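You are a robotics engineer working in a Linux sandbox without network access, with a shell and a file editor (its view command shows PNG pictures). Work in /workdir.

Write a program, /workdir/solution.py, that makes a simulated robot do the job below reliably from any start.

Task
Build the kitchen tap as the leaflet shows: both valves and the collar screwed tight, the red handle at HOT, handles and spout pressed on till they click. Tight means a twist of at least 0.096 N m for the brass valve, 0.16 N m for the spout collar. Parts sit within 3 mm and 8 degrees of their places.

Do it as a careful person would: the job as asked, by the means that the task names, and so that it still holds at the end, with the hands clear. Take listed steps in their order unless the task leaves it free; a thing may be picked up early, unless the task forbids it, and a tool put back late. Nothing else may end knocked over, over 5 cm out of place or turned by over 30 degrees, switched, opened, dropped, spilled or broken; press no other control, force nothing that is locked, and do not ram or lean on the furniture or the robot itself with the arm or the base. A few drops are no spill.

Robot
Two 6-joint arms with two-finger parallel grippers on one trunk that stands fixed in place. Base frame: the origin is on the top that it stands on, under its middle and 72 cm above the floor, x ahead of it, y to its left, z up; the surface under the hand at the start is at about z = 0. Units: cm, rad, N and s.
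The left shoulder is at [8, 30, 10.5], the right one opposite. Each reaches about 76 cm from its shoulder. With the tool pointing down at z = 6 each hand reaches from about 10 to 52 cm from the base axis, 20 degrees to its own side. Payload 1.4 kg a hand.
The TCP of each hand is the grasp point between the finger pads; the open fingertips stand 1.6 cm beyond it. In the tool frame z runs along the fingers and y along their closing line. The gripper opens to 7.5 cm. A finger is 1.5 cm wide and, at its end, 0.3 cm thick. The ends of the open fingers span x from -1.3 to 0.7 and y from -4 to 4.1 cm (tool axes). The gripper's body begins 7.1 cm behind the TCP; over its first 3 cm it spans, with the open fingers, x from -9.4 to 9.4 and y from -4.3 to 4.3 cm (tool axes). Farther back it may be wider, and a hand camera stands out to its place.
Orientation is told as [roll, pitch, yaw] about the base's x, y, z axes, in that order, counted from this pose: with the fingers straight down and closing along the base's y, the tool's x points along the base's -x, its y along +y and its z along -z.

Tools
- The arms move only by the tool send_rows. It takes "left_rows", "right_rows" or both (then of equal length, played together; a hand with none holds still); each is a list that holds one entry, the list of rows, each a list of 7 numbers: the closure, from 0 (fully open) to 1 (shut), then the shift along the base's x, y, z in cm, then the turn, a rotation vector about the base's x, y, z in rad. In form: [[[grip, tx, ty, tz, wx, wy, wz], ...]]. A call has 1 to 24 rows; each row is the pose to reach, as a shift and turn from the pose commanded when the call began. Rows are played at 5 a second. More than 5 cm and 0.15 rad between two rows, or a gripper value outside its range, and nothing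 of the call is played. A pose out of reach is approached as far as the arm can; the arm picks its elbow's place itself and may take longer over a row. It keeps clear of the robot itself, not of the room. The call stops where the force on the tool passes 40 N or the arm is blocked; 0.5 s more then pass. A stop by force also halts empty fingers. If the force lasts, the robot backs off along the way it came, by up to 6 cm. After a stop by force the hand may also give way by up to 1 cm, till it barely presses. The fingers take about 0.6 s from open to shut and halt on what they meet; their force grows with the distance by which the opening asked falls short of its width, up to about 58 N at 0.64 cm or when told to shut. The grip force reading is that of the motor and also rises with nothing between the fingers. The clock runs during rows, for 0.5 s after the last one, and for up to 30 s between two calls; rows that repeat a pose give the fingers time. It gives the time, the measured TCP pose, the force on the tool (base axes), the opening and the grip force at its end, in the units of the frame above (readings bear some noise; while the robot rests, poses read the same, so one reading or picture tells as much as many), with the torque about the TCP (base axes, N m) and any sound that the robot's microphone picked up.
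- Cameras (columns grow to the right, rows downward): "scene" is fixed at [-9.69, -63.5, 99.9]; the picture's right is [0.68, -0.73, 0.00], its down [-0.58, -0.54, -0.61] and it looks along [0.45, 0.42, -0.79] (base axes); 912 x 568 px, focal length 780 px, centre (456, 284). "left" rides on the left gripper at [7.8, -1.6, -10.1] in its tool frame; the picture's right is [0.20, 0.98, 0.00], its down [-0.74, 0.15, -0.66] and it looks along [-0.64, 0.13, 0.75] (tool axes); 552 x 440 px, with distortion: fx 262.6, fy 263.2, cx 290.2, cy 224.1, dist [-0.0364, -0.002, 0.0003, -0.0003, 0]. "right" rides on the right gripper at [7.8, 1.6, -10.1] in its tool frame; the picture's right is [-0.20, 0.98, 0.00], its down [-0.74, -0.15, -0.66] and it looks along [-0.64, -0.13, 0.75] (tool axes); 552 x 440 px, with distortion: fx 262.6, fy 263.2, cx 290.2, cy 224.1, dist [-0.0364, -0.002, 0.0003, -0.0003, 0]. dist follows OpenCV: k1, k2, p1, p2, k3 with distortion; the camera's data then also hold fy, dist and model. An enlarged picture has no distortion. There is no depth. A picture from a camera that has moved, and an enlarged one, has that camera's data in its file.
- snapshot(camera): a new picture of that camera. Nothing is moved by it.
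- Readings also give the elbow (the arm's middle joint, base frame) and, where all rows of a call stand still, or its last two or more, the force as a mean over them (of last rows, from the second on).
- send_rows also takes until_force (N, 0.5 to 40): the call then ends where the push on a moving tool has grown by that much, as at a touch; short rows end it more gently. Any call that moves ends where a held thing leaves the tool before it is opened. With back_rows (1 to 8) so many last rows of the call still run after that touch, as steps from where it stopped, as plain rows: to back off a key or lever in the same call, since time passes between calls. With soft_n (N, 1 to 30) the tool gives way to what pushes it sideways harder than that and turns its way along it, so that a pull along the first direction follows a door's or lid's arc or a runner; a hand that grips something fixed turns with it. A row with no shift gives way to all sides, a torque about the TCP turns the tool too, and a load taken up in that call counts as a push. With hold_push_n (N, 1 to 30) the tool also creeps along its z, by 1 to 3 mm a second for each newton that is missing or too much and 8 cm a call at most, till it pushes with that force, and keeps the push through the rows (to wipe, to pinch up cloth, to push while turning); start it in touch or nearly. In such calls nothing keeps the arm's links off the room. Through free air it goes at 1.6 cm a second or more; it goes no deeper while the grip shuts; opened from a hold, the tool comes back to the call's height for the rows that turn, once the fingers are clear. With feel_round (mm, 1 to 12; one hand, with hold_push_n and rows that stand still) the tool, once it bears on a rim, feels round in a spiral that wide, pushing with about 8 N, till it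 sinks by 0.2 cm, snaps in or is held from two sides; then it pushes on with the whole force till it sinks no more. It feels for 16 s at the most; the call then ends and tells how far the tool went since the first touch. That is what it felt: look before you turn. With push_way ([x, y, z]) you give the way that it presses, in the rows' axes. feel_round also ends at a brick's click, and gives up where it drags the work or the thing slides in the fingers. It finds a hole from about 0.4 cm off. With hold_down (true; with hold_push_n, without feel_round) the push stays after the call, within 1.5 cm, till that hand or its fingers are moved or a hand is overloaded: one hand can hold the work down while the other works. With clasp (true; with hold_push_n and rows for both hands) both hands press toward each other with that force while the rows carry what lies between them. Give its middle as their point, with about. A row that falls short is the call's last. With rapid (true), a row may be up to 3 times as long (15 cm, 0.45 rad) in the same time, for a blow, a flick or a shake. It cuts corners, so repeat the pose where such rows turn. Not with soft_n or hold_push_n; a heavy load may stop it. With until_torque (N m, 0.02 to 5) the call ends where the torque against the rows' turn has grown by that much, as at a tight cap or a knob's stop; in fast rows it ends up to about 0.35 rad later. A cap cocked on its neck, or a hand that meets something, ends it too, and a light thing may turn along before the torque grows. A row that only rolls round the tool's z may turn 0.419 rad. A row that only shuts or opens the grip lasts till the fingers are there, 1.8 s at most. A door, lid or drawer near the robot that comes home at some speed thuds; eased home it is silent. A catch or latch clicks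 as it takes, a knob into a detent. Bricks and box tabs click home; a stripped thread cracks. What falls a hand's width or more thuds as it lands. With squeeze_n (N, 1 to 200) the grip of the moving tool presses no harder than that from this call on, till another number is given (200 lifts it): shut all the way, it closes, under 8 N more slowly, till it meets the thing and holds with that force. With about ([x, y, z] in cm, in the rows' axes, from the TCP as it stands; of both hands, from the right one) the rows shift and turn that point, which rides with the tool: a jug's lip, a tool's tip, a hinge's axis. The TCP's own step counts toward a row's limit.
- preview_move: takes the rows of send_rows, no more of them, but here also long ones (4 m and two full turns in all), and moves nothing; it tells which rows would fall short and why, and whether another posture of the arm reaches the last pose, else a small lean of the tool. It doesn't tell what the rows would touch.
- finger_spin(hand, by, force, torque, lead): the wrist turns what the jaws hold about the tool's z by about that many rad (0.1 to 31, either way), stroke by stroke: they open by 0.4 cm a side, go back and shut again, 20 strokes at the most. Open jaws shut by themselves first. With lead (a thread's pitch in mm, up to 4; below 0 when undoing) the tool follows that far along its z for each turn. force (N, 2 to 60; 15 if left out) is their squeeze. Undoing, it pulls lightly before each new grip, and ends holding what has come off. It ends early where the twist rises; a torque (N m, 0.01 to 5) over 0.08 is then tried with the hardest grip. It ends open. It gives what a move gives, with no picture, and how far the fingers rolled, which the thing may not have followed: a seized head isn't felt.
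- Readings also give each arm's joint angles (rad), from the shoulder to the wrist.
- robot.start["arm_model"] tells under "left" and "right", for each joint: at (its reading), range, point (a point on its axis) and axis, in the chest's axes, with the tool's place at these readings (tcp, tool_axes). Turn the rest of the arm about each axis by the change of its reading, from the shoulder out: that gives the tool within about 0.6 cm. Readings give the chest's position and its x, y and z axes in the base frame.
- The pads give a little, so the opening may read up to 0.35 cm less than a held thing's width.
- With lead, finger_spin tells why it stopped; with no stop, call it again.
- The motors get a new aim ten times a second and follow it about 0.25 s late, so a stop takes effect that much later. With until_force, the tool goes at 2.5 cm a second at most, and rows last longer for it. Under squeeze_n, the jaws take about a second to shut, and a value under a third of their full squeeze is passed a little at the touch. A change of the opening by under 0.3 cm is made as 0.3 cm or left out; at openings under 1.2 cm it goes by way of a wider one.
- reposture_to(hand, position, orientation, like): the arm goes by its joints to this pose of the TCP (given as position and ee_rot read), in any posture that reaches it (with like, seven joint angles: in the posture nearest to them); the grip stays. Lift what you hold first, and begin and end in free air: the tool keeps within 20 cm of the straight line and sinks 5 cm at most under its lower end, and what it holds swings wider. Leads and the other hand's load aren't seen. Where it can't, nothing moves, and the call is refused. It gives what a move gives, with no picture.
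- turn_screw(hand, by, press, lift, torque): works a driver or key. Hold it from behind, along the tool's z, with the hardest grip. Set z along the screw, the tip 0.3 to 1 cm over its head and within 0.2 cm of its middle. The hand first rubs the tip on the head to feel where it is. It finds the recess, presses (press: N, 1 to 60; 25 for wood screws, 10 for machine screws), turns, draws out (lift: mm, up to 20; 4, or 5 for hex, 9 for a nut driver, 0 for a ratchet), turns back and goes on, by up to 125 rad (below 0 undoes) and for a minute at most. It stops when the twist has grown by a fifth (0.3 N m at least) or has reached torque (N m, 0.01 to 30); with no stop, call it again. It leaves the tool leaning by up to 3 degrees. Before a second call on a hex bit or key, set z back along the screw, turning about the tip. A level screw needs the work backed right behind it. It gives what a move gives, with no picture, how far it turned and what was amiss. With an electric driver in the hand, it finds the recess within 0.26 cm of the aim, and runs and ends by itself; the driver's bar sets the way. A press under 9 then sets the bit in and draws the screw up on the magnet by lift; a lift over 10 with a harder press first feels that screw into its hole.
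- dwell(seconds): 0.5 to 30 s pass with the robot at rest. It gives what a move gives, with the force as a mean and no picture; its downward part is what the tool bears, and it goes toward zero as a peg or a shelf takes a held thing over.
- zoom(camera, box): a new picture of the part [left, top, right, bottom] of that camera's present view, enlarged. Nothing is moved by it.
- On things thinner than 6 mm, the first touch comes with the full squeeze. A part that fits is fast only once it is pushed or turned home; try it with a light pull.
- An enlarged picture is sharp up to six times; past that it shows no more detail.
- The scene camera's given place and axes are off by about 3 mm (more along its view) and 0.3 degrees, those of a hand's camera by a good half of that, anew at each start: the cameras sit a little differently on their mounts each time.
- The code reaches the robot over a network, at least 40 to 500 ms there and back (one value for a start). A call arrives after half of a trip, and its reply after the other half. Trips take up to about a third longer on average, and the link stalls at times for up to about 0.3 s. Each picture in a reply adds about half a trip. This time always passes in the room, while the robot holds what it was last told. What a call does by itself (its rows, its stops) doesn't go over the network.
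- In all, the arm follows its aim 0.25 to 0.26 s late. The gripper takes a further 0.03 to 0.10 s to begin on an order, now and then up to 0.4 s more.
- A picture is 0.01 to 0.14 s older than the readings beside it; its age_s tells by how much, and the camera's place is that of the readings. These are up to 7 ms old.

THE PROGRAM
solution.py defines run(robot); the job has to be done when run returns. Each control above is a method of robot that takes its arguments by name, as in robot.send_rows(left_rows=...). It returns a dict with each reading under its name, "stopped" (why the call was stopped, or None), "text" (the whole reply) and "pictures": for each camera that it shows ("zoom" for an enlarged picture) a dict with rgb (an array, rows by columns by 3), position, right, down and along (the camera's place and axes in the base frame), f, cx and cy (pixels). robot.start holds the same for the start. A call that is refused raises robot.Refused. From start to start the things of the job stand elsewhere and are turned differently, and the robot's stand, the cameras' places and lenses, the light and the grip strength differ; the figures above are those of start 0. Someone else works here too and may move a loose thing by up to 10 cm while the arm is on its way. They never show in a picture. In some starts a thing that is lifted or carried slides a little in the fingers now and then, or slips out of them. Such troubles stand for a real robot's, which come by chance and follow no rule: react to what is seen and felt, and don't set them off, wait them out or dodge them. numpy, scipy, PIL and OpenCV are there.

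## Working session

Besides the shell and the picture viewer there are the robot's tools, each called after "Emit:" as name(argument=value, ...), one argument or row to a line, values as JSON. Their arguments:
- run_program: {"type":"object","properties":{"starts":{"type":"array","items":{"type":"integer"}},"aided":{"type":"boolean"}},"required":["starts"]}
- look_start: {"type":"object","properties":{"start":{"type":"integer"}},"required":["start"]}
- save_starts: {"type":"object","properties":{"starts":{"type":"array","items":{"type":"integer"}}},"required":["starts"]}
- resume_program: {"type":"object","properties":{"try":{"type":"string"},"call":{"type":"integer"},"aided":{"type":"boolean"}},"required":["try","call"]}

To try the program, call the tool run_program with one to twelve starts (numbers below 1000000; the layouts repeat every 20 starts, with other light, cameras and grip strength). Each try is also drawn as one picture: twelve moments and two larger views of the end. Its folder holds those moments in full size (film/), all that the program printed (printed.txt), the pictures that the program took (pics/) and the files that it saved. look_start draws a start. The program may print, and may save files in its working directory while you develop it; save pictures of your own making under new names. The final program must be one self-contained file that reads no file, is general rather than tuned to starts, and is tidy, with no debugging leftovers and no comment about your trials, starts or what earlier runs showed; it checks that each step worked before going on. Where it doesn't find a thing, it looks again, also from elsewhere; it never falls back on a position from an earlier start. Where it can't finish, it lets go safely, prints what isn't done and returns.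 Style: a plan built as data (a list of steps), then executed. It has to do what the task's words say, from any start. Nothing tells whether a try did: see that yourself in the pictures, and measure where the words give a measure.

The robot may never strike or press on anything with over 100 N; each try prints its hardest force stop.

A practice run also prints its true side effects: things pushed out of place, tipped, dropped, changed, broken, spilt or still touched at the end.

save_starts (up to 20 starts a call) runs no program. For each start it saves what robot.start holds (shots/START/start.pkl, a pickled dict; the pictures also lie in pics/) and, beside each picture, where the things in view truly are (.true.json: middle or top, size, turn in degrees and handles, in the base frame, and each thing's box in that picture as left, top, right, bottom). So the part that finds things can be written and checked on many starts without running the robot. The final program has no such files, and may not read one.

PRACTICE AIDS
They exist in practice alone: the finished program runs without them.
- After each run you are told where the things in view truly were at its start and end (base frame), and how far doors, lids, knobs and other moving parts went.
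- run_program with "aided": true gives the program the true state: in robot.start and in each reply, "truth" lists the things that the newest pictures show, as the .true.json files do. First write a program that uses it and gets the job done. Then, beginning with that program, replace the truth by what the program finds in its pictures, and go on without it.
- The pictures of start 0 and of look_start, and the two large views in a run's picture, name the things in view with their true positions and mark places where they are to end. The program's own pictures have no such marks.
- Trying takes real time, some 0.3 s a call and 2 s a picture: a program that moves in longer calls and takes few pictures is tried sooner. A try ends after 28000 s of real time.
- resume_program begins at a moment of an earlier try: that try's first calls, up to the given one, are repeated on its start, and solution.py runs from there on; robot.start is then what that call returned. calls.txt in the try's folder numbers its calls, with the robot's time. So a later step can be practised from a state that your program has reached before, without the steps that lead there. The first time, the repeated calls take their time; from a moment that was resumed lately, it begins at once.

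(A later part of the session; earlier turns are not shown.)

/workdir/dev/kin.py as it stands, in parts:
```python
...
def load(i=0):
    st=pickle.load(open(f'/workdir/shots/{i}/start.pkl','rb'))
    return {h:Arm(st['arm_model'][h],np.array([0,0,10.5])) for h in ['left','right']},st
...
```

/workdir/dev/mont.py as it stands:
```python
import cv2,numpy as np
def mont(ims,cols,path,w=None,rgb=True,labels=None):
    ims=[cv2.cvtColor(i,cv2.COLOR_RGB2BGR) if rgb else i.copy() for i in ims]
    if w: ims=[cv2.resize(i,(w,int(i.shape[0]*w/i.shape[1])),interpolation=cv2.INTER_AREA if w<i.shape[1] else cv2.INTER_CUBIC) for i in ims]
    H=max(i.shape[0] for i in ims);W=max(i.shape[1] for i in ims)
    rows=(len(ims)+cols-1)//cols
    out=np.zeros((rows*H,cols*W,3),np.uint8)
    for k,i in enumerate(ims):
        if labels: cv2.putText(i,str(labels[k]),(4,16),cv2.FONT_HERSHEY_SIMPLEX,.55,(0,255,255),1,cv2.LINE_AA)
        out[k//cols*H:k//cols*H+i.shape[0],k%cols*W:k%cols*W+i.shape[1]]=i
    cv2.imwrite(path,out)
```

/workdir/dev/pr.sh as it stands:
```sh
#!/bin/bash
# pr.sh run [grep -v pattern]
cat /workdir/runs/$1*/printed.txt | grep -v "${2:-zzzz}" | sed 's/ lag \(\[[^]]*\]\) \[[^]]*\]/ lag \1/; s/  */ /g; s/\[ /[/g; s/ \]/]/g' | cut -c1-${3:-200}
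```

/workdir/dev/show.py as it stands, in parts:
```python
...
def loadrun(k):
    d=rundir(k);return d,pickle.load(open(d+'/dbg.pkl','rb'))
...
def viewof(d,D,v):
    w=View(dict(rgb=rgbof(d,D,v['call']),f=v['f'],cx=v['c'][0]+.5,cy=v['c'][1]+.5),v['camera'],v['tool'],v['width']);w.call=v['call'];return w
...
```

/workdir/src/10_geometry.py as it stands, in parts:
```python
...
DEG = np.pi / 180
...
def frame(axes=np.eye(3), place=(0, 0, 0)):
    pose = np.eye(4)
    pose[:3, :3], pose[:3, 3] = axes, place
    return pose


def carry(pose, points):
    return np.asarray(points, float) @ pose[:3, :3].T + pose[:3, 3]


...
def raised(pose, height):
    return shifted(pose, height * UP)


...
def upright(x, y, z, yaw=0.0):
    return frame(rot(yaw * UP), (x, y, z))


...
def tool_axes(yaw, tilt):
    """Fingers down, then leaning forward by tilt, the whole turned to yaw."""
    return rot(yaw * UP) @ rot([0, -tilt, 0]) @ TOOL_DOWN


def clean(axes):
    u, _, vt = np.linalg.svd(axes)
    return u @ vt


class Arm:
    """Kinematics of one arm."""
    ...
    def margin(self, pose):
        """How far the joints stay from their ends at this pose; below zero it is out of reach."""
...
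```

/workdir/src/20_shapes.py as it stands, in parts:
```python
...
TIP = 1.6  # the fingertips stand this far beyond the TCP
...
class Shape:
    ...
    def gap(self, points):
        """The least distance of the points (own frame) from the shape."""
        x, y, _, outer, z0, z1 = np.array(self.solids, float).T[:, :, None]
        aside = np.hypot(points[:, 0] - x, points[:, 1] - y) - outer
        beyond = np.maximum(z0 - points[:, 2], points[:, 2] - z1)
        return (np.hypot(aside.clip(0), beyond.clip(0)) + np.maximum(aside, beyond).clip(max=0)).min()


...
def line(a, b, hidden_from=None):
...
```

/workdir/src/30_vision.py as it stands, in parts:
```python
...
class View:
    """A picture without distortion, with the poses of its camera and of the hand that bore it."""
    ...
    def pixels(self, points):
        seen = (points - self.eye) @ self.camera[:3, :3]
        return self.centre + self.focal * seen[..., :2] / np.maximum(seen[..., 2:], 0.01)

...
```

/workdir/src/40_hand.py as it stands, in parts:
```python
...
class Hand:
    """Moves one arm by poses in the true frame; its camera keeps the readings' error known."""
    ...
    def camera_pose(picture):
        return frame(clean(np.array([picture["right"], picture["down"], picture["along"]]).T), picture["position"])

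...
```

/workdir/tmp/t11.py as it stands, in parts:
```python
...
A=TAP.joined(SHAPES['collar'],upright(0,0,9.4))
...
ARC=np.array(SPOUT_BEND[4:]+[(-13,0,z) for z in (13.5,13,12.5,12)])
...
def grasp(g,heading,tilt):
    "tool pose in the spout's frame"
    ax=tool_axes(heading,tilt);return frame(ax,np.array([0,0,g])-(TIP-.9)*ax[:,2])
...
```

Emit:
resume_program(
  try="019_start5",
  call=840,
  aided=true,
)

```text
start 5: the program ran to its end; ended at 1593 s after 33 calls; force stops 0; side effects: faucet spout is still touched; picture: runs/020_start5/film.png
truly, at the start (base frame, cm): valve shroud middle [24.0, -26.8, 2.1], turned -90.0 degrees; flow limiter middle [25.0, -13.0, 1.8], turned -90.0 degrees; spout bush middle [25.0, -5.5, 2.6], turned -90.0 degrees; brass valve middle [35.5, 13.0, 3.9], turned -90.0 degrees; red tap handle middle [42.5, 19.7, 2.7], turned -90.0 degrees; brass valve middle [42.8, 13.0, 3.9], turned -90.0 degrees; blue tap handle middle [38.3, 25.7, 2.7], turned -90.0 degrees; spout collar middle [25.0, 2.0, 2.3], turned -90.0 degrees; swan neck spout middle [33.2, -27.0, 3.4], turned -125.0 degrees; tap leaflet middle [58.6, -43.6, 13.3], turned -93.0 degrees; tap body middle [36.5, -4.0, 6.0], turned -90.0 degrees; tap kit board middle [32.5, -4.0, 1.4], turned -90.0 degrees; vice jaw middle [41.4, 64.0, 9.3], slid to -0.2 (shut -0.2, open 5.5); worktop end piece middle [72.0, 45.0, 19.4], turned 0.0 degrees; vice handle middle [29.3, 64.0, 5.7], turned to 0.0 degrees (shut 0.0, open 4900.0); orange t-shirt middle [7.7, -59.7, 4.4], its own corners (two of the hem, then the upper outer ends) [[-1.7, -60.5, 0.3], [8.7, -57.9, 0.2], [-0.4, -72.6, 1.2], [0.8, -53.8, 0.1]], the middle of its top edge [18.7, -62.9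, 0.5], 12% lying open
truly, at the end (base frame, cm): valve shroud middle [36.6, 4.6, 10.5], turned -96.0 degrees; valve shroud middle [36.5, -12.4, 10.5], turned -52.0 degrees; red tap handle middle [36.6, 4.5, 13.0], turned -114.0 degrees; blue tap handle middle [36.6, -12.5, 13.0], turned -135.0 degrees; spout collar middle [36.6, -4.0, 10.5], turned -127.0 degrees; swan neck spout middle [36.3, -10.4, 19.4], turned -2.0 degrees; tap body middle [36.6, -4.0, 6.0], turned -90.0 degrees; tap kit board middle [32.5, -4.0, 1.4], turned -90.0 degrees
truly, parts that move: vice jaw slides from -2 (shut) to 55 (open) mm: -2 at the start, -2 to -2 on the way, -2 at the end; vice handle turns from 0 (shut) to 4900 (open) degrees: 0 at the start, 0 to 0 on the way, 0 at the end
pout 0.37 d=[ 0.   -0.03  0.05] rot=[-0.46  1.61  0.11]
[863] relaxed read [37.28 -3.56  8.52] est foot [37.14 -3.63  8.56] mid [ 36.67 -10.52  19.02] z [-0.06 -0.04  1.  ] yaw 91.1 true [([36.3, -10.7, 19.2], -2.0, 2)] tcp [35.92 -4.05 15.18] yaw 11.1 lag [-0.02 -0.04 -0.11] [-0.28 -0.07  0.08] F [0.6 2.2 0.5] T [-0.14  0.21 -0.17] w 1.88
== mark 18 at call 863
   fit#14 [865] tap 0.57 d=[-0.  0. -0.] rot=[ 0.02 -0.07 -0.04]
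   fit#15 [865] spout 0.38 d=[0.06 0.01 0.06] rot=[-0.58  1.7   0.02]
[865] turn 0 read [37.23 -3.55  8.53] est foot [37.14 -3.59  8.58] mid [ 36.51 -10.29  19.15] z [-0.06 -0.02  1.  ] yaw 89.8 true [([36.3, -10.6, 19.3], -2.0, 1)] tcp [35.85 -3.92 15.2 ] yaw 9.8 lag [ 0.05 -0.14 -0.13] [ 0.55  0.02 -1.66] F [ 1.1 -3.5  0.4] T [-0.13  0.13  0.27] w 1.88
   fit#16 [867] tap 0.57 d=[ 0.01 -0.    0.01] rot=[-0.06 -0.01  0.02]
   fit#17 [867] spout 0.40 d=[0.19 0.06 0.08] rot=[ 0.47 -0.85  0.03]
[867] turn 1 read [37.29 -3.6   8.59] est foot [37.55 -3.5   8.67] mid [ 36.12 -10.24  19.15] z [-0.11 -0.03  0.99] yaw 87.3 true [([36.3, -10.4, 19.4], -2.0, 0)] tcp [35.87 -3.84 15.25] yaw 7.3 lag [ 0.03 -0.19 -0.18] [ 1.26  0.31 -2.25] F [ 2.6 -1.4  1. ] T [-0.42  0.07  0.11] w 1.88
   fit#18 [869] tap 0.58 d=[ 0.01 -0.02 -0.01] rot=[-0.03 -0.05 -0.06]
   fit#19 [869] spout 0.39 d=[0.23 0.09 0.05] rot=[ 0.71 -1.03  0.06]
[869] turn 2 read [37.22 -3.64  8.64] est foot [37.54 -3.49  8.69] mid [ 35.8  -10.17  19.15] z [-0.11 -0.03  0.99] yaw 84.4 true [([36.3, -10.4, 19.4], -2.0, 0)] tcp [35.83 -3.79 15.31] yaw 4.4 lag [ 0.07 -0.21 -0.24] [ 1.47  0.06 -2.29] F [-0.9 -3.9  0.3] T [-0.19 -0.09  0.51] w 1.92
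   fit#20 [871] tap 0.58 d=[-0.01  0.   -0.  ] rot=[0.01 0.09 0.04]
   fit#21 [871] spout 0.41 d=[0.21 0.12 0.05] rot=[-0.33  0.6  -0.01]
[871] turn 3 read [37.27 -3.67  8.69] est foot [37.43 -3.58  8.74] mid [ 35.61 -10.02  19.34] z [-0.08 -0.01  1.  ] yaw 81.3 true [([36.3, -10.4, 19.4], -2.0, 0)] tcp [35.86 -3.77 15.36] yaw 1.3 lag [ 0.04 -0.2  -0.29] [ 1.4   0.2  -2.19] F [ 0.7 -2.4  0.9] T [-0.24 -0.14  0.47] w 1.92
   fit#22 [873] tap 0.59 d=[ 0.01  0.   -0.01] rot=[ 0.04 -0.06 -0.02]
   fit#23 [873] spout 0.40 d=[-0.01  0.07 -0.05] rot=[-0.7   1.67 -0.04]
[873] turn 4 read [37.31 -3.78  8.75] est foot [37.15 -3.77  8.69] mid [ 35.19 -10.01  19.38] z [-0.06  0.01  1.  ] yaw 78.0 true [([36.3, -10.4, 19.4], -2.0, 0)] tcp [35.91 -3.79 15.42] yaw -2.0 lag [-0.   -0.15 -0.35] [ 1.53  0.08 -1.88] F [ 0.9 -2.9  1.3] T [-0.31 -0.11  0.4 ] w 1.92
```

```bash
cd /workdir; dev/pr.sh 020 'fit#' 330
```

```text
[841] start read [36.53 -4.01 12.1] est foot [36.43 -4.1 12.09] mid [36.42 -10.54 22.85] z [-0. 0. 1.] yaw 90.1 true [([36.4, -10.5, 23.0], 0.0, 1)] tcp [35.73 -4.14 18.87] yaw 10.0 lag [0.44 0.1 0.93] F [-0.9 0. -1.2] T [0.1 0.06 -0.01] w 1.88
[842] lower [0.07 0.1 3.19] tcp [35.76 -4.05 18.56] yaw 10.2 lag [0.38 0.01 0.84] F [-0.7 0.7 0.7] T [0.08 0.04 0.01] w 1.88
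[843] lower [0.08 0.03 2.86] tcp [35.77 -4.12 18.23] yaw 10.1 lag [0.32 0.01 0.77] F [0.5 0.9 -0.6] T [0.07 0.06 -0.03] w 1.88
[844] lower [0.06 -0.03 2.5] tcp [35.73 -4.19 17.86] yaw 10.1 lag [0.3 0.06 0.74] F [-0.2 0.7 -0.9] T [0.05 0.07 0.01] w 1.88
[845] lower [0.06 0.06 2.24] tcp [35.72 -4.13 17.6] yaw 10.2 lag [0.27 0.02 0.6] F [-0.4 0.1 -1.4] T [0.01 0.04 -0.03] w 1.88
[846] lower [0.08 0.06 2.02] tcp [35.72 -4.15 17.38] yaw 10.1 lag [0.23 0. 0.42] F [0.3 0. 0.5] T [0.05 0.04 0.] w 1.88
[847] lower [0.06 0.05 1.55] tcp [35.7 -4.17 16.91] yaw 10.1 lag [0.19 -0.02 0.49] F [-0.3 1.2 0.5] T [0.06 0.04 0.] w 1.88
[848] lower [0.09 0.07 1.24] tcp [35.71 -4.17 16.6] yaw 10.2 lag [0.13 -0.05 0.4] F [0.4 1.2 -0.3] T [0.09 0.07 -0.03] w 1.88
[849] lower [0.05 0.1 1.] tcp [35.65 -4.17 16.35] yaw 10.2 lag [0.13 -0.1 0.25] F [0. -0.3 -1.] T [0.06 0. 0.03] w 1.88
[850] lower [0.08 0.12 0.7] tcp [35.66 -4.18 16.05] yaw 10.2 lag [0.09 -0.16 0.15] F [1.8 1. 0.1] T [0.02 -0.02 0.03] w 1.88
[851] lower [0.08 0.15 0.59] tcp [35.62 -4.19 15.93] yaw 10.3 lag [0.07 -0.23 -0.13] F [0.1 1.2 2.] T [0.01 0.11 0.04] w 1.88
[852] lower [0.11 0.16 0.58] tcp [35.61 -4.21 15.91] yaw 10.2 lag [0.02 -0.31 -0.51] F [0.7 0.4 2.] T [0.01 0.1 0.02] w 1.88
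[853] lowered read [36.61 -3.84 9.18] est foot [36.56 -3.95 9.24] mid [36.25 -10.77 19.76] z [-0.03 -0.03 1.] yaw 90.2 true [([36.2, -10.8, 19.8], 0.0, 3)] tcp [35.61 -4.21 15.91] yaw 10.2 lag [0.02 -0.31 -0.51] F [0.7 0.4 2.] T [0.01 0.1 0.02] w 1.88
== mark 17 at call 853
[855] push 4 read [36.64 -3.81 9.13] est foot [36.5 -3.96 9.23] mid [36.21 -10.75 19.77] z [-0.03 -0.03 1.] yaw 90.3 true [([36.2, -10.8, 19.8], 0.0, 3)] tcp [35.6 -4.19 15.86] yaw 10.3 lag [-0.37 -0.3 -1.74] F [-0.2 -0.1 3.7] T [-0.03 0.04 -0.01] w 1.88
[857] push 8 read [36.74 -3.75 8.94] est foot [36.6 -3.95 9.04] mid [36.3 -10.75 19.57] z [-0.03 -0.03 1.] yaw 90.5 true [([36.2, -10.8, 19.6], -1.0, 3)] tcp [35.66 -4.13 15.66] yaw 10.5 lag [-0.87 -0.7 -3.35] F [-0.2 -0.5 5.1] T [-0.07 -0.03 -0.05] w 1.92
[859] push 12 read [36.91 -3.72 8.49] est foot [36.67 -3.97 8.59] mid [36.48 -10.74 19.14] z [-0.03 -0.03 1.] yaw 90.9 true [([36.2, -10.8, 19.2], -2.0, 2)] tcp [35.74 -4.11 15.2] yaw 10.9 lag [-1.37 -1.12 -4.81] F [-1.2 -1.8 8.7] T [-0.16 0.12 0.02] w 1.88
 [860] send_rows: None ['heard: snap']
[861] push 16 read [37.27 -3.63 8.41] est foot [37.12 -3.79 8.57] mid [36.66 -10.61 19.07] z [-0.06 -0.04 1.] yaw 91.5 true [([36.3, -10.7, 19.2], -2.0, 2)] tcp [35.9 -4.09 15.07] yaw 11.1 lag [-1.99 -1.71 -6.79] F [-1.7 -0.2 12.6] T [-0.36 0.02 -0.06] w 1.88
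[863] relaxed read [37.28 -3.56 8.52] est foot [37.14 -3.63 8.56] mid [36.67 -10.52 19.02] z [-0.06 -0.04 1.] yaw 91.1 true [([36.3, -10.7, 19.2], -2.0, 2)] tcp [35.92 -4.05 15.18] yaw 11.1 lag [-0.02 -0.04 -0.11] F [0.6 2.2 0.5] T [-0.14 0.21 -0.17] w 1.88
== mark 18 at call 863
[865] turn 0 read [37.23 -3.55 8.53] est foot [37.14 -3.59 8.58] mid [36.51 -10.29 19.15] z [-0.06 -0.02 1.] yaw 89.8 true [([36.3, -10.6, 19.3], -2.0, 1)] tcp [35.85 -3.92 15.2] yaw 9.8 lag [0.05 -0.14 -0.13] F [1.1 -3.5 0.4] T [-0.13 0.13 0.27] w 1.88
[867] turn 1 read [37.29 -3.6 8.59] est foot [37.55 -3.5 8.67] mid [36.12 -10.24 19.15] z [-0.11 -0.03 0.99] yaw 87.3 true [([36.3, -10.4, 19.4], -2.0, 0)] tcp [35.87 -3.84 15.25] yaw 7.3 lag [0.03 -0.19 -0.18] F [2.6 -1.4 1.] T [-0.42 0.07 0.11] w 1.88
[869] turn 2 read [37.22 -3.64 8.64] est foot [37.54 -3.49 8.69] mid [35.8 -10.17 19.15] z [-0.11 -0.03 0.99] yaw 84.4 true [([36.3, -10.4, 19.4], -2.0, 0)] tcp [35.83 -3.79 15.31] yaw 4.4 lag [0.07 -0.21 -0.24] F [-0.9 -3.9 0.3] T [-0.19 -0.09 0.51] w 1.92
[871] turn 3 read [37.27 -3.67 8.69] est foot [37.43 -3.58 8.74] mid [35.61 -10.02 19.34] z [-0.08 -0.01 1.] yaw 81.3 true [([36.3, -10.4, 19.4], -2.0, 0)] tcp [35.86 -3.77 15.36] yaw 1.3 lag [0.04 -0.2 -0.29] F [0.7 -2.4 0.9] T [-0.24 -0.14 0.47] w 1.92
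[873] turn 4 read [37.31 -3.78 8.75] est foot [37.15 -3.77 8.69] mid [35.19 -10.01 19.38] z [-0.06 0.01 1.] yaw 78.0 true [([36.3, -10.4, 19.4], -2.0, 0)] tcp [35.91 -3.79 15.42] yaw -2.0 lag [-0. -0.15 -0.35] F [0.9 -2.9 1.3] T [-0.31 -0.11 0.4] w 1.92
```

View /workdir/runs/020_start5/film.png

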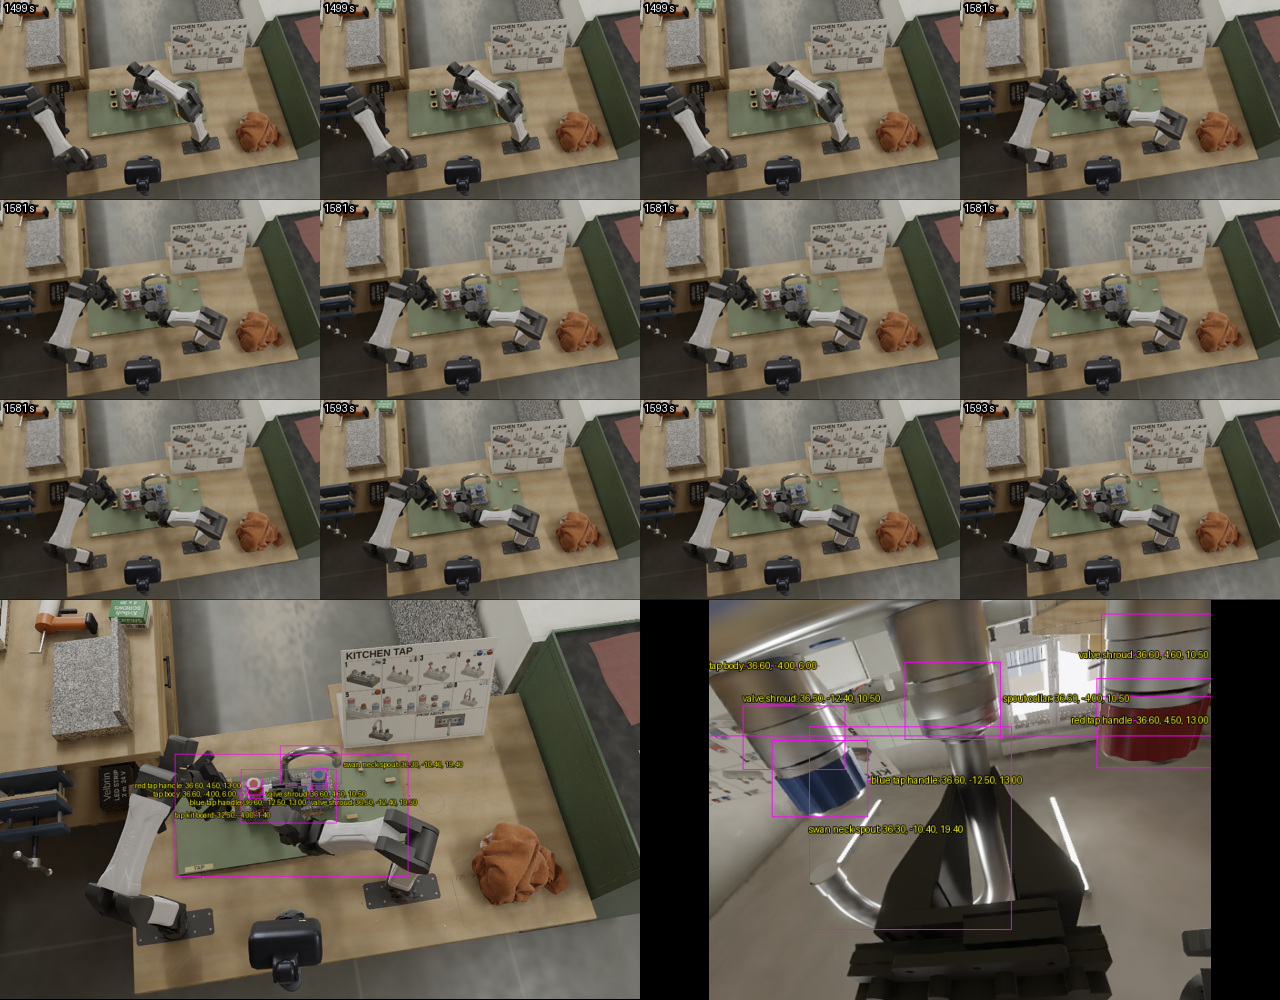

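```bash
cd /workdir && python3 dev/show.py 020 841 873 k=1.3 cols=2 ov=0; ls runs/020_start5/film
```

```text
00_1499s.png
01_1499s.png
02_1499s.png
03_1581s.png
04_1581s.png
05_1581s.png
06_1581s.png
07_1581s.png
08_1581s.png
09_1593s.png
10_1593s.png
11_1593s.png
```

View /workdir/tmp/a.png

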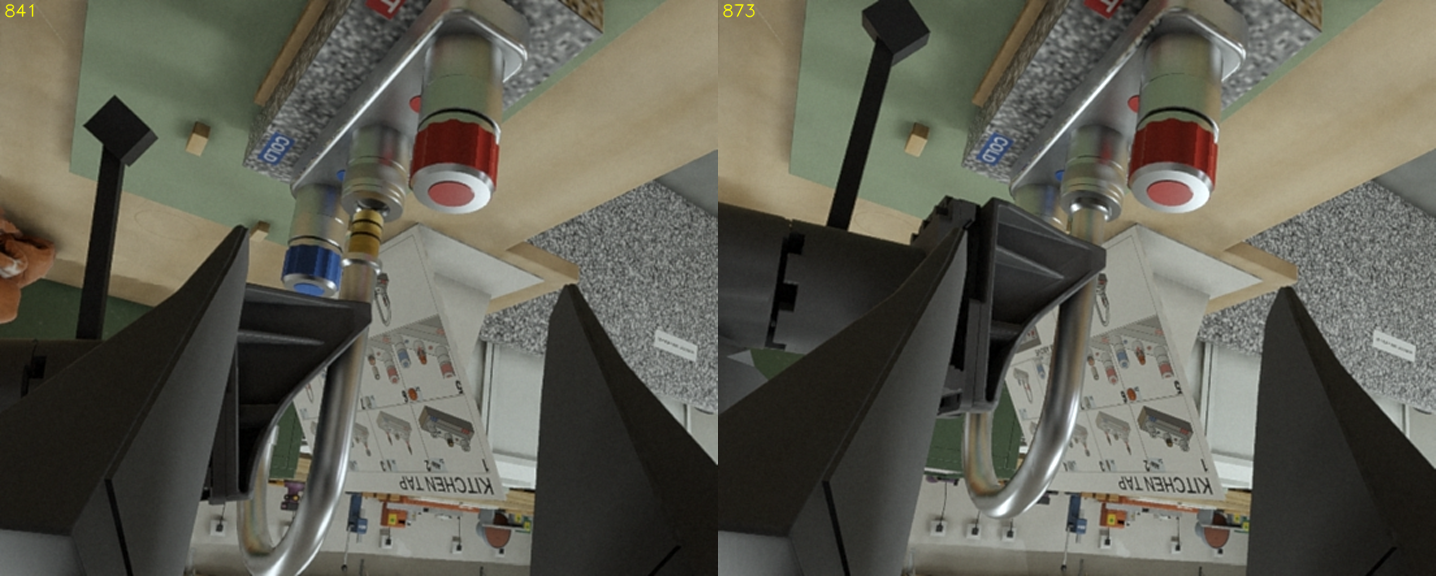

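```bash
cd /workdir && cat > tmp/t12.py <<'E'
import sys; sys.path.insert(0,'dev')
from show import *
T=upright(36.5,-4,0)
for st in (5,0,7,12):
  S=pickle.load(open(f'shots/{st}/start.pkl','rb'))
  chest=frame(clean(np.array(S["chest axes"]).T),S["chest position"]);arms={s:Arm(S['arm_model'][s],chest) for s in('left','right')}
  print(st,arms['right'].base,S['chest position'])
  if st!=5: continue
  for a in (30,40):
    p=np.array([6.5*np.cos(a*DEG)-6.5,0,14+6.5*np.sin(a*DEG)])
    for tilt in (15,20,25,30,35,40,45):
      G=frame(tool_axes(0,tilt*DEG),p)
      print(a,tilt,end=': ')
      for phi in (90,65,45,20,0):
        Q=T@upright(0,0,9.2,phi*DEG)@G
        print(f'{phi}: {arms["right"].margin(Q):.2f}/{arms["right"].margin(raised(Q,5)):.2f}',end='  ')
      print('left',f'{arms["left"].margin(Q):.2f}')
E
python3 tmp/t12.py
```

```text
5 [  5.98 -29.99] [-0.02, 0.01, 10.5]
30 15: 90: -1.00/-1.00  65: -1.00/-1.00  45: -1.00/-1.00  20: -1.00/-1.00  0: -1.00/-1.00  left -1.00
30 20: 90: -1.00/-1.00  65: -1.00/-1.00  45: -1.00/-1.00  20: -1.00/-1.00  0: -1.00/-1.00  left -1.00
30 25: 90: -1.00/-1.00  65: -0.12/-1.00  45: -0.04/-1.00  20: -0.09/-1.00  0: -1.00/-1.00  left -1.00
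30 30: 90: -0.24/-1.00  65: 0.07/-1.00  45: 0.15/-1.00  20: 0.09/-1.00  0: -0.09/-1.00  left -1.00
30 35: 90: -0.08/-1.00  65: 0.22/-1.00  45: 0.31/-0.03  20: 0.25/-0.15  0: 0.06/-1.00  left -1.00
30 40: 90: 0.04/-1.00  65: 0.36/0.07  45: 0.45/0.19  20: 0.39/0.11  0: 0.19/-1.00  left -1.00
30 45: 90: 0.15/-1.00  65: 0.50/0.25  45: 0.59/0.36  20: 0.53/0.28  0: 0.31/0.01  left 0.04
40 15: 90: -1.00/-1.00  65: -1.00/-1.00  45: -1.00/-1.00  20: -1.00/-1.00  0: -1.00/-1.00  left -1.00
40 20: 90: -1.00/-1.00  65: -1.00/-1.00  45: -1.00/-1.00  20: -1.00/-1.00  0: -1.00/-1.00  left -1.00
40 25: 90: -1.00/-1.00  65: -0.19/-1.00  45: -0.09/-1.00  20: -0.16/-1.00  0: -1.00/-1.00  left -1.00
40 30: 90: -1.00/-1.00  65: 0.02/-1.00  45: 0.10/-1.00  20: 0.05/-1.00  0: -0.16/-1.00  left -1.00
40 35: 90: -0.16/-1.00  65: 0.17/-1.00  45: 0.27/-0.12  20: 0.20/-1.00  0: 0.00/-1.00  left -1.00
40 40: 90: -0.03/-1.00  65: 0.32/-0.00  45: 0.41/0.13  20: 0.35/0.05  0: 0.13/-1.00  left -1.00
40 45: 90: 0.08/-1.00  65: 0.45/0.19  45: 0.55/0.31  20: 0.49/0.23  0: 0.26/-0.08  left -0.07
0 [  6.01 -30.01] [0.01, -0.01, 10.49]
7 [  6.01 -30.  ] [0.01, 0.0, 10.5]
12 [  5.97 -30.01] [-0.03, -0.01, 10.5]
```

```bash
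cd /workdir && cat > tmp/t13.py <<'E'
import sys; sys.path.insert(0,'dev')
from show import *
d,D=loadrun('020')
ims=[]
for k,c in ((1,841),(-1,873)):
    f=[f for f in D['fits'] if f['views'][0]['call']==c and f['shape']=='spout'][0]
    v=viewof(d,D,f['views'][0])
    st=pickle.loads(pickle.load(open('runs/019_start5/dbg.pkl','rb'))['marks']['16'][1])
    hold=st[3]['hands'][1][3]['hold']
    tool=f['guess']@inv(hold)
    K=1.6; im=cv2.resize(np.clip(v.rgb*1.8,0,255).astype(np.uint8),None,fx=K,fy=K,interpolation=cv2.INTER_CUBIC)
    def seg(a,b,col):
        p=(v.pixels(carry(tool,[a,b]))+.5)*K
        cv2.line(im,tuple(p[0].astype(int)),tuple(p[1].astype(int)),col,1,cv2.LINE_AA)
    for y,col in ((4.3,(0,255,0)),(0,(255,255,0))):
        for z in (-4.6,-7.1,-10.1): seg((-9.4,y,z),(2,y,z),col)
        for x in (-9.4,2): seg((x,y,-4.6),(x,y,-10.1),col)
    for x in (-3.5,3.5): seg((x,0,-10),(x,0,-17),(255,0,255))
    seg((7.8,1.6,-10.1),(7.8,1.6,-12.1),(0,255,255))
    ims.append(im)
mont(ims,2,'tmp/a.png')
E
python3 tmp/t13.py
```

```text
(no output)
```

View /workdir/tmp/a.png

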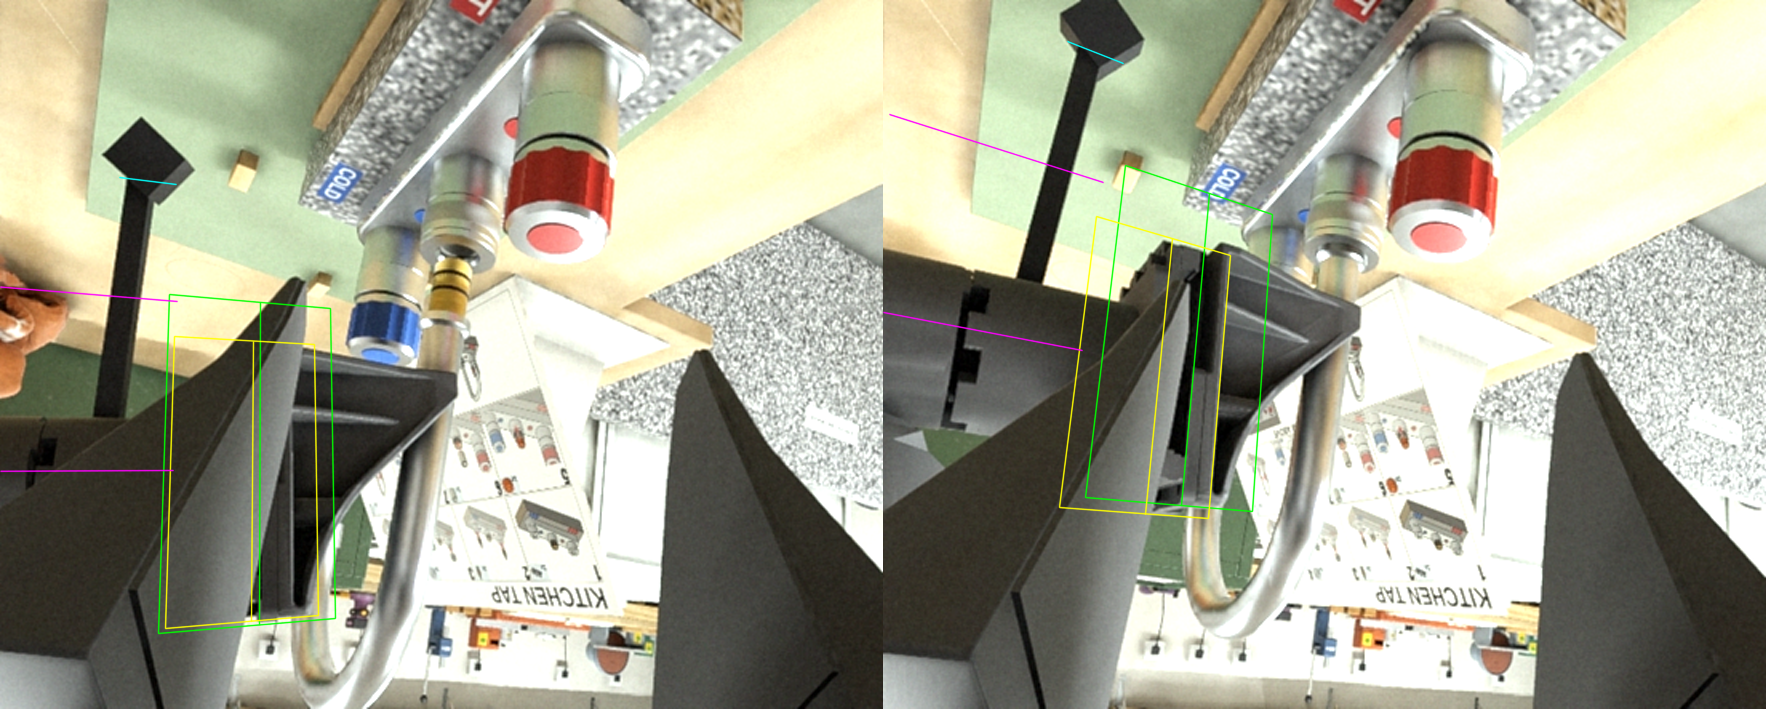

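```bash
cd /workdir && cat > tmp/t14.py <<'E'
import sys; sys.path.insert(0,'dev'); sys.path.insert(0,'tmp')
from show import *
from t11 import arms,A,T,ARC,grasp
def dense(w,side):
    P=[]
    for z in np.linspace(TIP,-5.3,25):
        th=np.interp(z,(-5.3,-3.5,-1,TIP),(2.5,1.5,.65,.3));b=np.interp(z,(-5.3,-3.3,-.5,TIP),(-9.2,-5,-2.4,-.6))
        P+=[(x,s*(w/2+y),z) for x in np.linspace(b,.8,20) for y in (0,th) for s in(1,-1)]
    P+=[(x,y,z) for x in np.linspace(-9.4,1.6,19) for y in np.linspace(-4.3,4.3,13) for z in(-5.3,-7,-9)]
    P+=[(-4+3.5*np.cos(a),3.5*np.sin(a),z) for a in np.linspace(0,6.28,20) for z in np.arange(-9,-22,-1)]
    P+=[(8.2+x,side*1.6+y,-11+z) for x in (-1.7,1.7) for y in (-1.7,1.7) for z in(-1.7,1.7)]
    return np.array(P)
for name,side,hs in (('left',-1,(-55,-50,-45,-40,-35,-30)),('right',1,(50,45,40,35,30))):
 for g in (5,6.5,8):
  for tilt in (68,76,84):
    print(name,g,tilt,end=': ')
    for h in hs:
        G=grasp(g,h*DEG,tilt*DEG);Q=T@upright(0,0,8.6)@G
        P=dense(3.6,side)
        print(f'h{h} m{arms[name].margin(Q):.2f} c{A.gap(carry(inv(T)@Q,P)):.1f} a{norm(carry(G,P)[:,None]-ARC[None],axis=2).min()-1:.1f}',end=' | ')
    print()
for name in arms:
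  for tilt in (68,76,84):
    print(name,tilt,[(h,round(arms[name].margin(T@upright(0,0,9.2)@grasp(6.5,h*DEG,tilt*DEG)),2)) for h in (-30,-20,-10,0,10,20,30)])
E
python3 tmp/t14.py
```

```text
left 5 68: h-55 m0.82 c-0.1 a0.9 | h-50 m0.81 c-0.1 a0.8 | h-45 m0.81 c-0.0 a0.8 | h-40 m0.82 c0.5 a0.8 | h-35 m0.84 c0.9 a0.8 | h-30 m0.86 c0.9 a0.7 | 
left 5 76: h-55 m0.68 c-0.8 a2.4 | h-50 m0.67 c-0.6 a2.4 | h-45 m0.67 c-0.2 a2.3 | h-40 m0.68 c0.4 a2.3 | h-35 m0.70 c1.0 a2.3 | h-30 m0.72 c1.0 a2.0 | 
left 5 84: h-55 m0.56 c-0.9 a3.9 | h-50 m0.55 c-0.7 a3.9 | h-45 m0.55 c-0.2 a3.7 | h-40 m0.56 c0.4 a3.0 | h-35 m0.58 c1.0 a2.5 | h-30 m0.60 c1.1 a2.1 | 
left 6.5 68: h-55 m0.86 c1.4 a0.4 | h-50 m0.85 c1.4 a0.3 | h-45 m0.85 c1.4 a0.2 | h-40 m0.86 c1.5 a0.2 | h-35 m0.88 c1.9 a0.1 | h-30 m0.90 c2.3 a0.0 | 
left 6.5 76: h-55 m0.71 c0.5 a1.9 | h-50 m0.71 c0.5 a1.8 | h-45 m0.71 c0.5 a1.7 | h-40 m0.72 c0.8 a1.5 | h-35 m0.73 c1.3 a1.2 | h-30 m0.76 c1.9 a1.1 | 
left 6.5 84: h-55 m0.59 c-0.3 a3.3 | h-50 m0.58 c-0.3 a3.2 | h-45 m0.58 c-0.0 a2.9 | h-40 m0.59 c0.4 a2.3 | h-35 m0.61 c1.0 a1.7 | h-30 m0.63 c1.7 a1.3 | 
left 8 68: h-55 m0.90 c2.9 a-0.4 | h-50 m0.90 c2.9 a-0.6 | h-45 m0.90 c2.9 a-0.6 | h-40 m0.91 c3.0 a-0.7 | h-35 m0.92 c3.2 a-0.8 | h-30 m0.95 c3.5 a-0.7 | 
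left 8 76: h-55 m0.75 c2.0 a0.9 | h-50 m0.75 c2.0 a0.7 | h-45 m0.75 c2.0 a0.6 | h-40 m0.76 c2.1 a0.5 | h-35 m0.77 c2.4 a-0.0 | h-30 m0.80 c2.8 a-0.2 | 
left 8 84: h-55 m0.63 c1.2 a2.0 | h-50 m0.62 c1.2 a1.7 | h-45 m0.62 c1.2 a1.6 | h-40 m0.63 c1.3 a1.4 | h-35 m0.64 c1.7 a0.9 | h-30 m0.67 c2.2 a0.3 | 
right 5 68: h50 m0.63 c-0.1 a0.8 | h45 m0.62 c-0.0 a0.8 | h40 m0.62 c0.5 a0.8 | h35 m0.62 c0.9 a0.8 | h30 m0.63 c0.9 a0.7 | 
right 5 76: h50 m0.49 c-0.6 a2.4 | h45 m0.48 c-0.2 a2.3 | h40 m0.48 c0.4 a2.3 | h35 m0.48 c1.0 a2.3 | h30 m0.49 c1.0 a2.0 | 
right 5 84: h50 m0.36 c-0.7 a3.9 | h45 m0.35 c-0.2 a3.7 | h40 m0.35 c0.4 a3.0 | h35 m0.36 c1.0 a2.5 | h30 m0.37 c1.1 a2.1 | 
right 6.5 68: h50 m0.68 c1.4 a0.3 | h45 m0.67 c1.4 a0.2 | h40 m0.66 c1.5 a0.2 | h35 m0.67 c1.9 a0.1 | h30 m0.68 c2.3 a0.0 | 
right 6.5 76: h50 m0.53 c0.5 a1.8 | h45 m0.52 c0.5 a1.7 | h40 m0.52 c0.8 a1.5 | h35 m0.52 c1.3 a1.2 | h30 m0.53 c1.9 a1.1 | 
right 6.5 84: h50 m0.40 c-0.3 a3.2 | h45 m0.39 c-0.0 a2.9 | h40 m0.39 c0.4 a2.3 | h35 m0.39 c1.0 a1.7 | h30 m0.40 c1.7 a1.3 | 
right 8 68: h50 m0.73 c2.9 a-0.6 | h45 m0.72 c2.9 a-0.6 | h40 m0.71 c3.0 a-0.7 | h35 m0.72 c3.2 a-0.8 | h30 m0.73 c3.5 a-0.7 | 
right 8 76: h50 m0.58 c2.0 a0.7 | h45 m0.57 c2.0 a0.6 | h40 m0.56 c2.1 a0.5 | h35 m0.57 c2.4 a-0.0 | h30 m0.58 c2.8 a-0.2 | 
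right 8 84: h50 m0.44 c1.2 a1.7 | h45 m0.43 c1.2 a1.6 | h40 m0.43 c1.3 a1.4 | h35 m0.43 c1.7 a0.9 | h30 m0.45 c2.2 a0.3 | 
left 68 [(-30, np.float64(0.92)), (-20, np.float64(0.9)), (-10, np.float64(0.71)), (0, np.float64(0.54)), (10, np.float64(0.42)), (20, np.float64(0.33)), (30, np.float64(-0.32))]
left 76 [(-30, np.float64(0.77)), (-20, np.float64(0.84)), (-10, np.float64(0.63)), (0, np.float64(0.44)), (10, np.float64(0.29)), (20, np.float64(0.21)), (30, np.float64(-0.54))]
left 84 [(-30, np.float64(0.65)), (-20, np.float64(0.72)), (-10, np.float64(0.57)), (0, np.float64(0.36)), (10, np.float64(0.18)), (20, np.float64(0.07)), (30, -1.0)]
right 68 [(-30, np.float64(0.17)), (-20, np.float64(0.38)), (-10, np.float64(0.48)), (0, np.float64(0.63)), (10, np.float64(0.82)), (20, np.float64(0.74)), (30, np.float64(0.7))]
right 76 [(-30, np.float64(0.06)), (-20, np.float64(0.23)), (-10, np.float64(0.35)), (0, np.float64(0.53)), (10, np.float64(0.67)), (20, np.float64(0.6)), (30, np.float64(0.55))]
right 84 [(-30, np.float64(-0.33)), (-20, np.float64(0.1)), (-10, np.float64(0.26)), (0, np.float64(0.46)), (10, np.float64(0.54)), (20, np.float64(0.47)), (30, np.float64(0.42))]
```

```bash
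cd /workdir && python3 dev/show.py 019 808 811 815 809 816 821 k=1 cols=3
```

```text
(no output)
```

View /workdir/tmp/a.png

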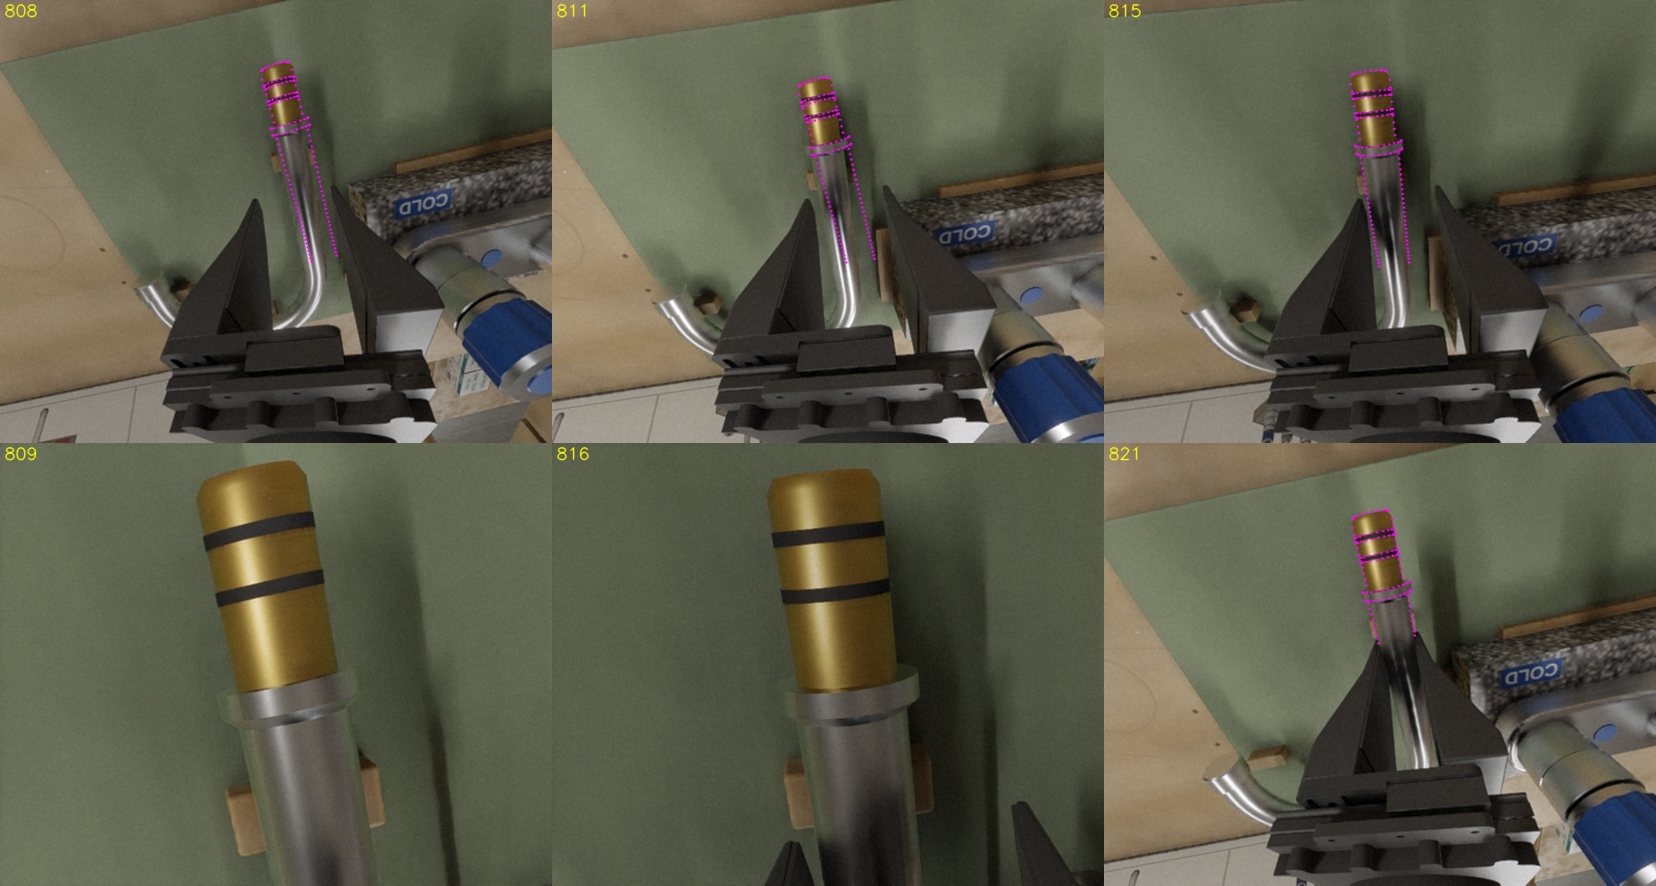

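```bash
cd /workdir && python3 - <<'E'
import pickle,glob,sys
sys.path.insert(0,'dev')
from show import *
for f in ['runs/005_start5/log.pkl','runs/006_start7/log.pkl','runs/004_start2/views.pkl']:
    L=pickle.load(open(f,'rb')); print(f,type(L),len(L))
    it=L if isinstance(L,list) else list(L.values())
    e=it[0]; print(type(e), e.keys() if isinstance(e,dict) else [type(x) for x in e])
S=pickle.load(open('shots/5/start.pkl','rb')); print(S.keys()); print({k:(v if k!='rgb' else v.shape) for k,v in S['pictures']['scene'].items()})
ims=[]
for s in range(20):
    S=pickle.load(open(f'shots/{s}/start.pkl','rb')); p=S['pictures']['scene']
    v=View(p,Hand.camera_pose(p)); u=v.pixels(np.array([32,-4,3.])); k=p['f']/norm(v.eye-[32,-4,3])
    M=np.array([[4.2/k,0,165-u[0]*4.2/k],[0,4.2/k,115-u[1]*4.2/k]])
    ims.append(cv2.warpAffine(p['rgb'],M,(330,230),flags=cv2.INTER_AREA)); print(s,np.round(v.eye),round(k,1),end='; ')
mont(ims,5,'tmp/a.png',labels=list(range(20)))
E
```

```text
runs/005_start5/log.pkl <class 'list'> 130
<class 'dict'> dict_keys(['tag', 'h', 'p', 'R', 'g', 'r', 'pic'])
runs/006_start7/log.pkl <class 'list'> 61
<class 'dict'> dict_keys(['tag', 'h', 'p', 'R', 'g', 'r'])
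runs/004_start2/views.pkl <class 'dict'> 12
<class 'dict'> dict_keys(['position', 'right', 'down', 'along', 'f', 'cx', 'cy', 'age_s', 'rgb'])
dict_keys(['stopped', 'text', 'time_s', 'left_position', 'left_ee_rot', 'left_wrist_force', 'left_torque', 'left_grip_width', 'left_gripper_force', 'left_joint angles', 'left_elbow', 'right_position', 'right_ee_rot', 'right_wrist_force', 'right_torque', 'right_grip_width', 'right_gripper_force', 'right_joint angles', 'right_elbow', 'chest position', 'chest axes', 'pictures', 'arm_model'])
{'position': array([-22.5 ,  -3.43, 143.68]), 'right': array([-0.16, -0.99,  0.  ]), 'down': array([-0.91,  0.15, -0.38]), 'along': array([ 0.37, -0.06, -0.93]), 'f': 780.3, 'cx': 456.0, 'cy': 284.0, 'age_s': 0.071, 'rgb': (568, 912, 3)}
0 [-10. -64. 100.] 6.4; 1 [   7. -100.   69.] 6.0; 2 [-62.  84.  45.] 5.8; 3 [ -75. -108.  125.] 4.0; 4 [ -25. -123.  148.] 4.0; 5 [-22.  -3. 144.] 5.2; 6 [-20. -92. 120.] 5.0; 7 [  16. -110.   43.] 6.8; 8 [   8. -110.   48.] 6.6; 9 [-32. -73.  78.] 6.5; 10 [-21.   9. 144.] 5.2; 11 [   4. -140.   62.] 5.2; 12 [-24. -82.  73.] 6.6; 13 [-17. -94. 118.] 5.0; 14 [-22. -77. 130.] 5.0; 15 [-15. -84. 129.] 5.0; 16 [ -49. -101.   90.] 5.1; 17 [-16. -77.  86.] 6.5; 18 [ 10. -98.  69.] 5.9; 19 [-11.  -2. 111.] 6.7; 
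```

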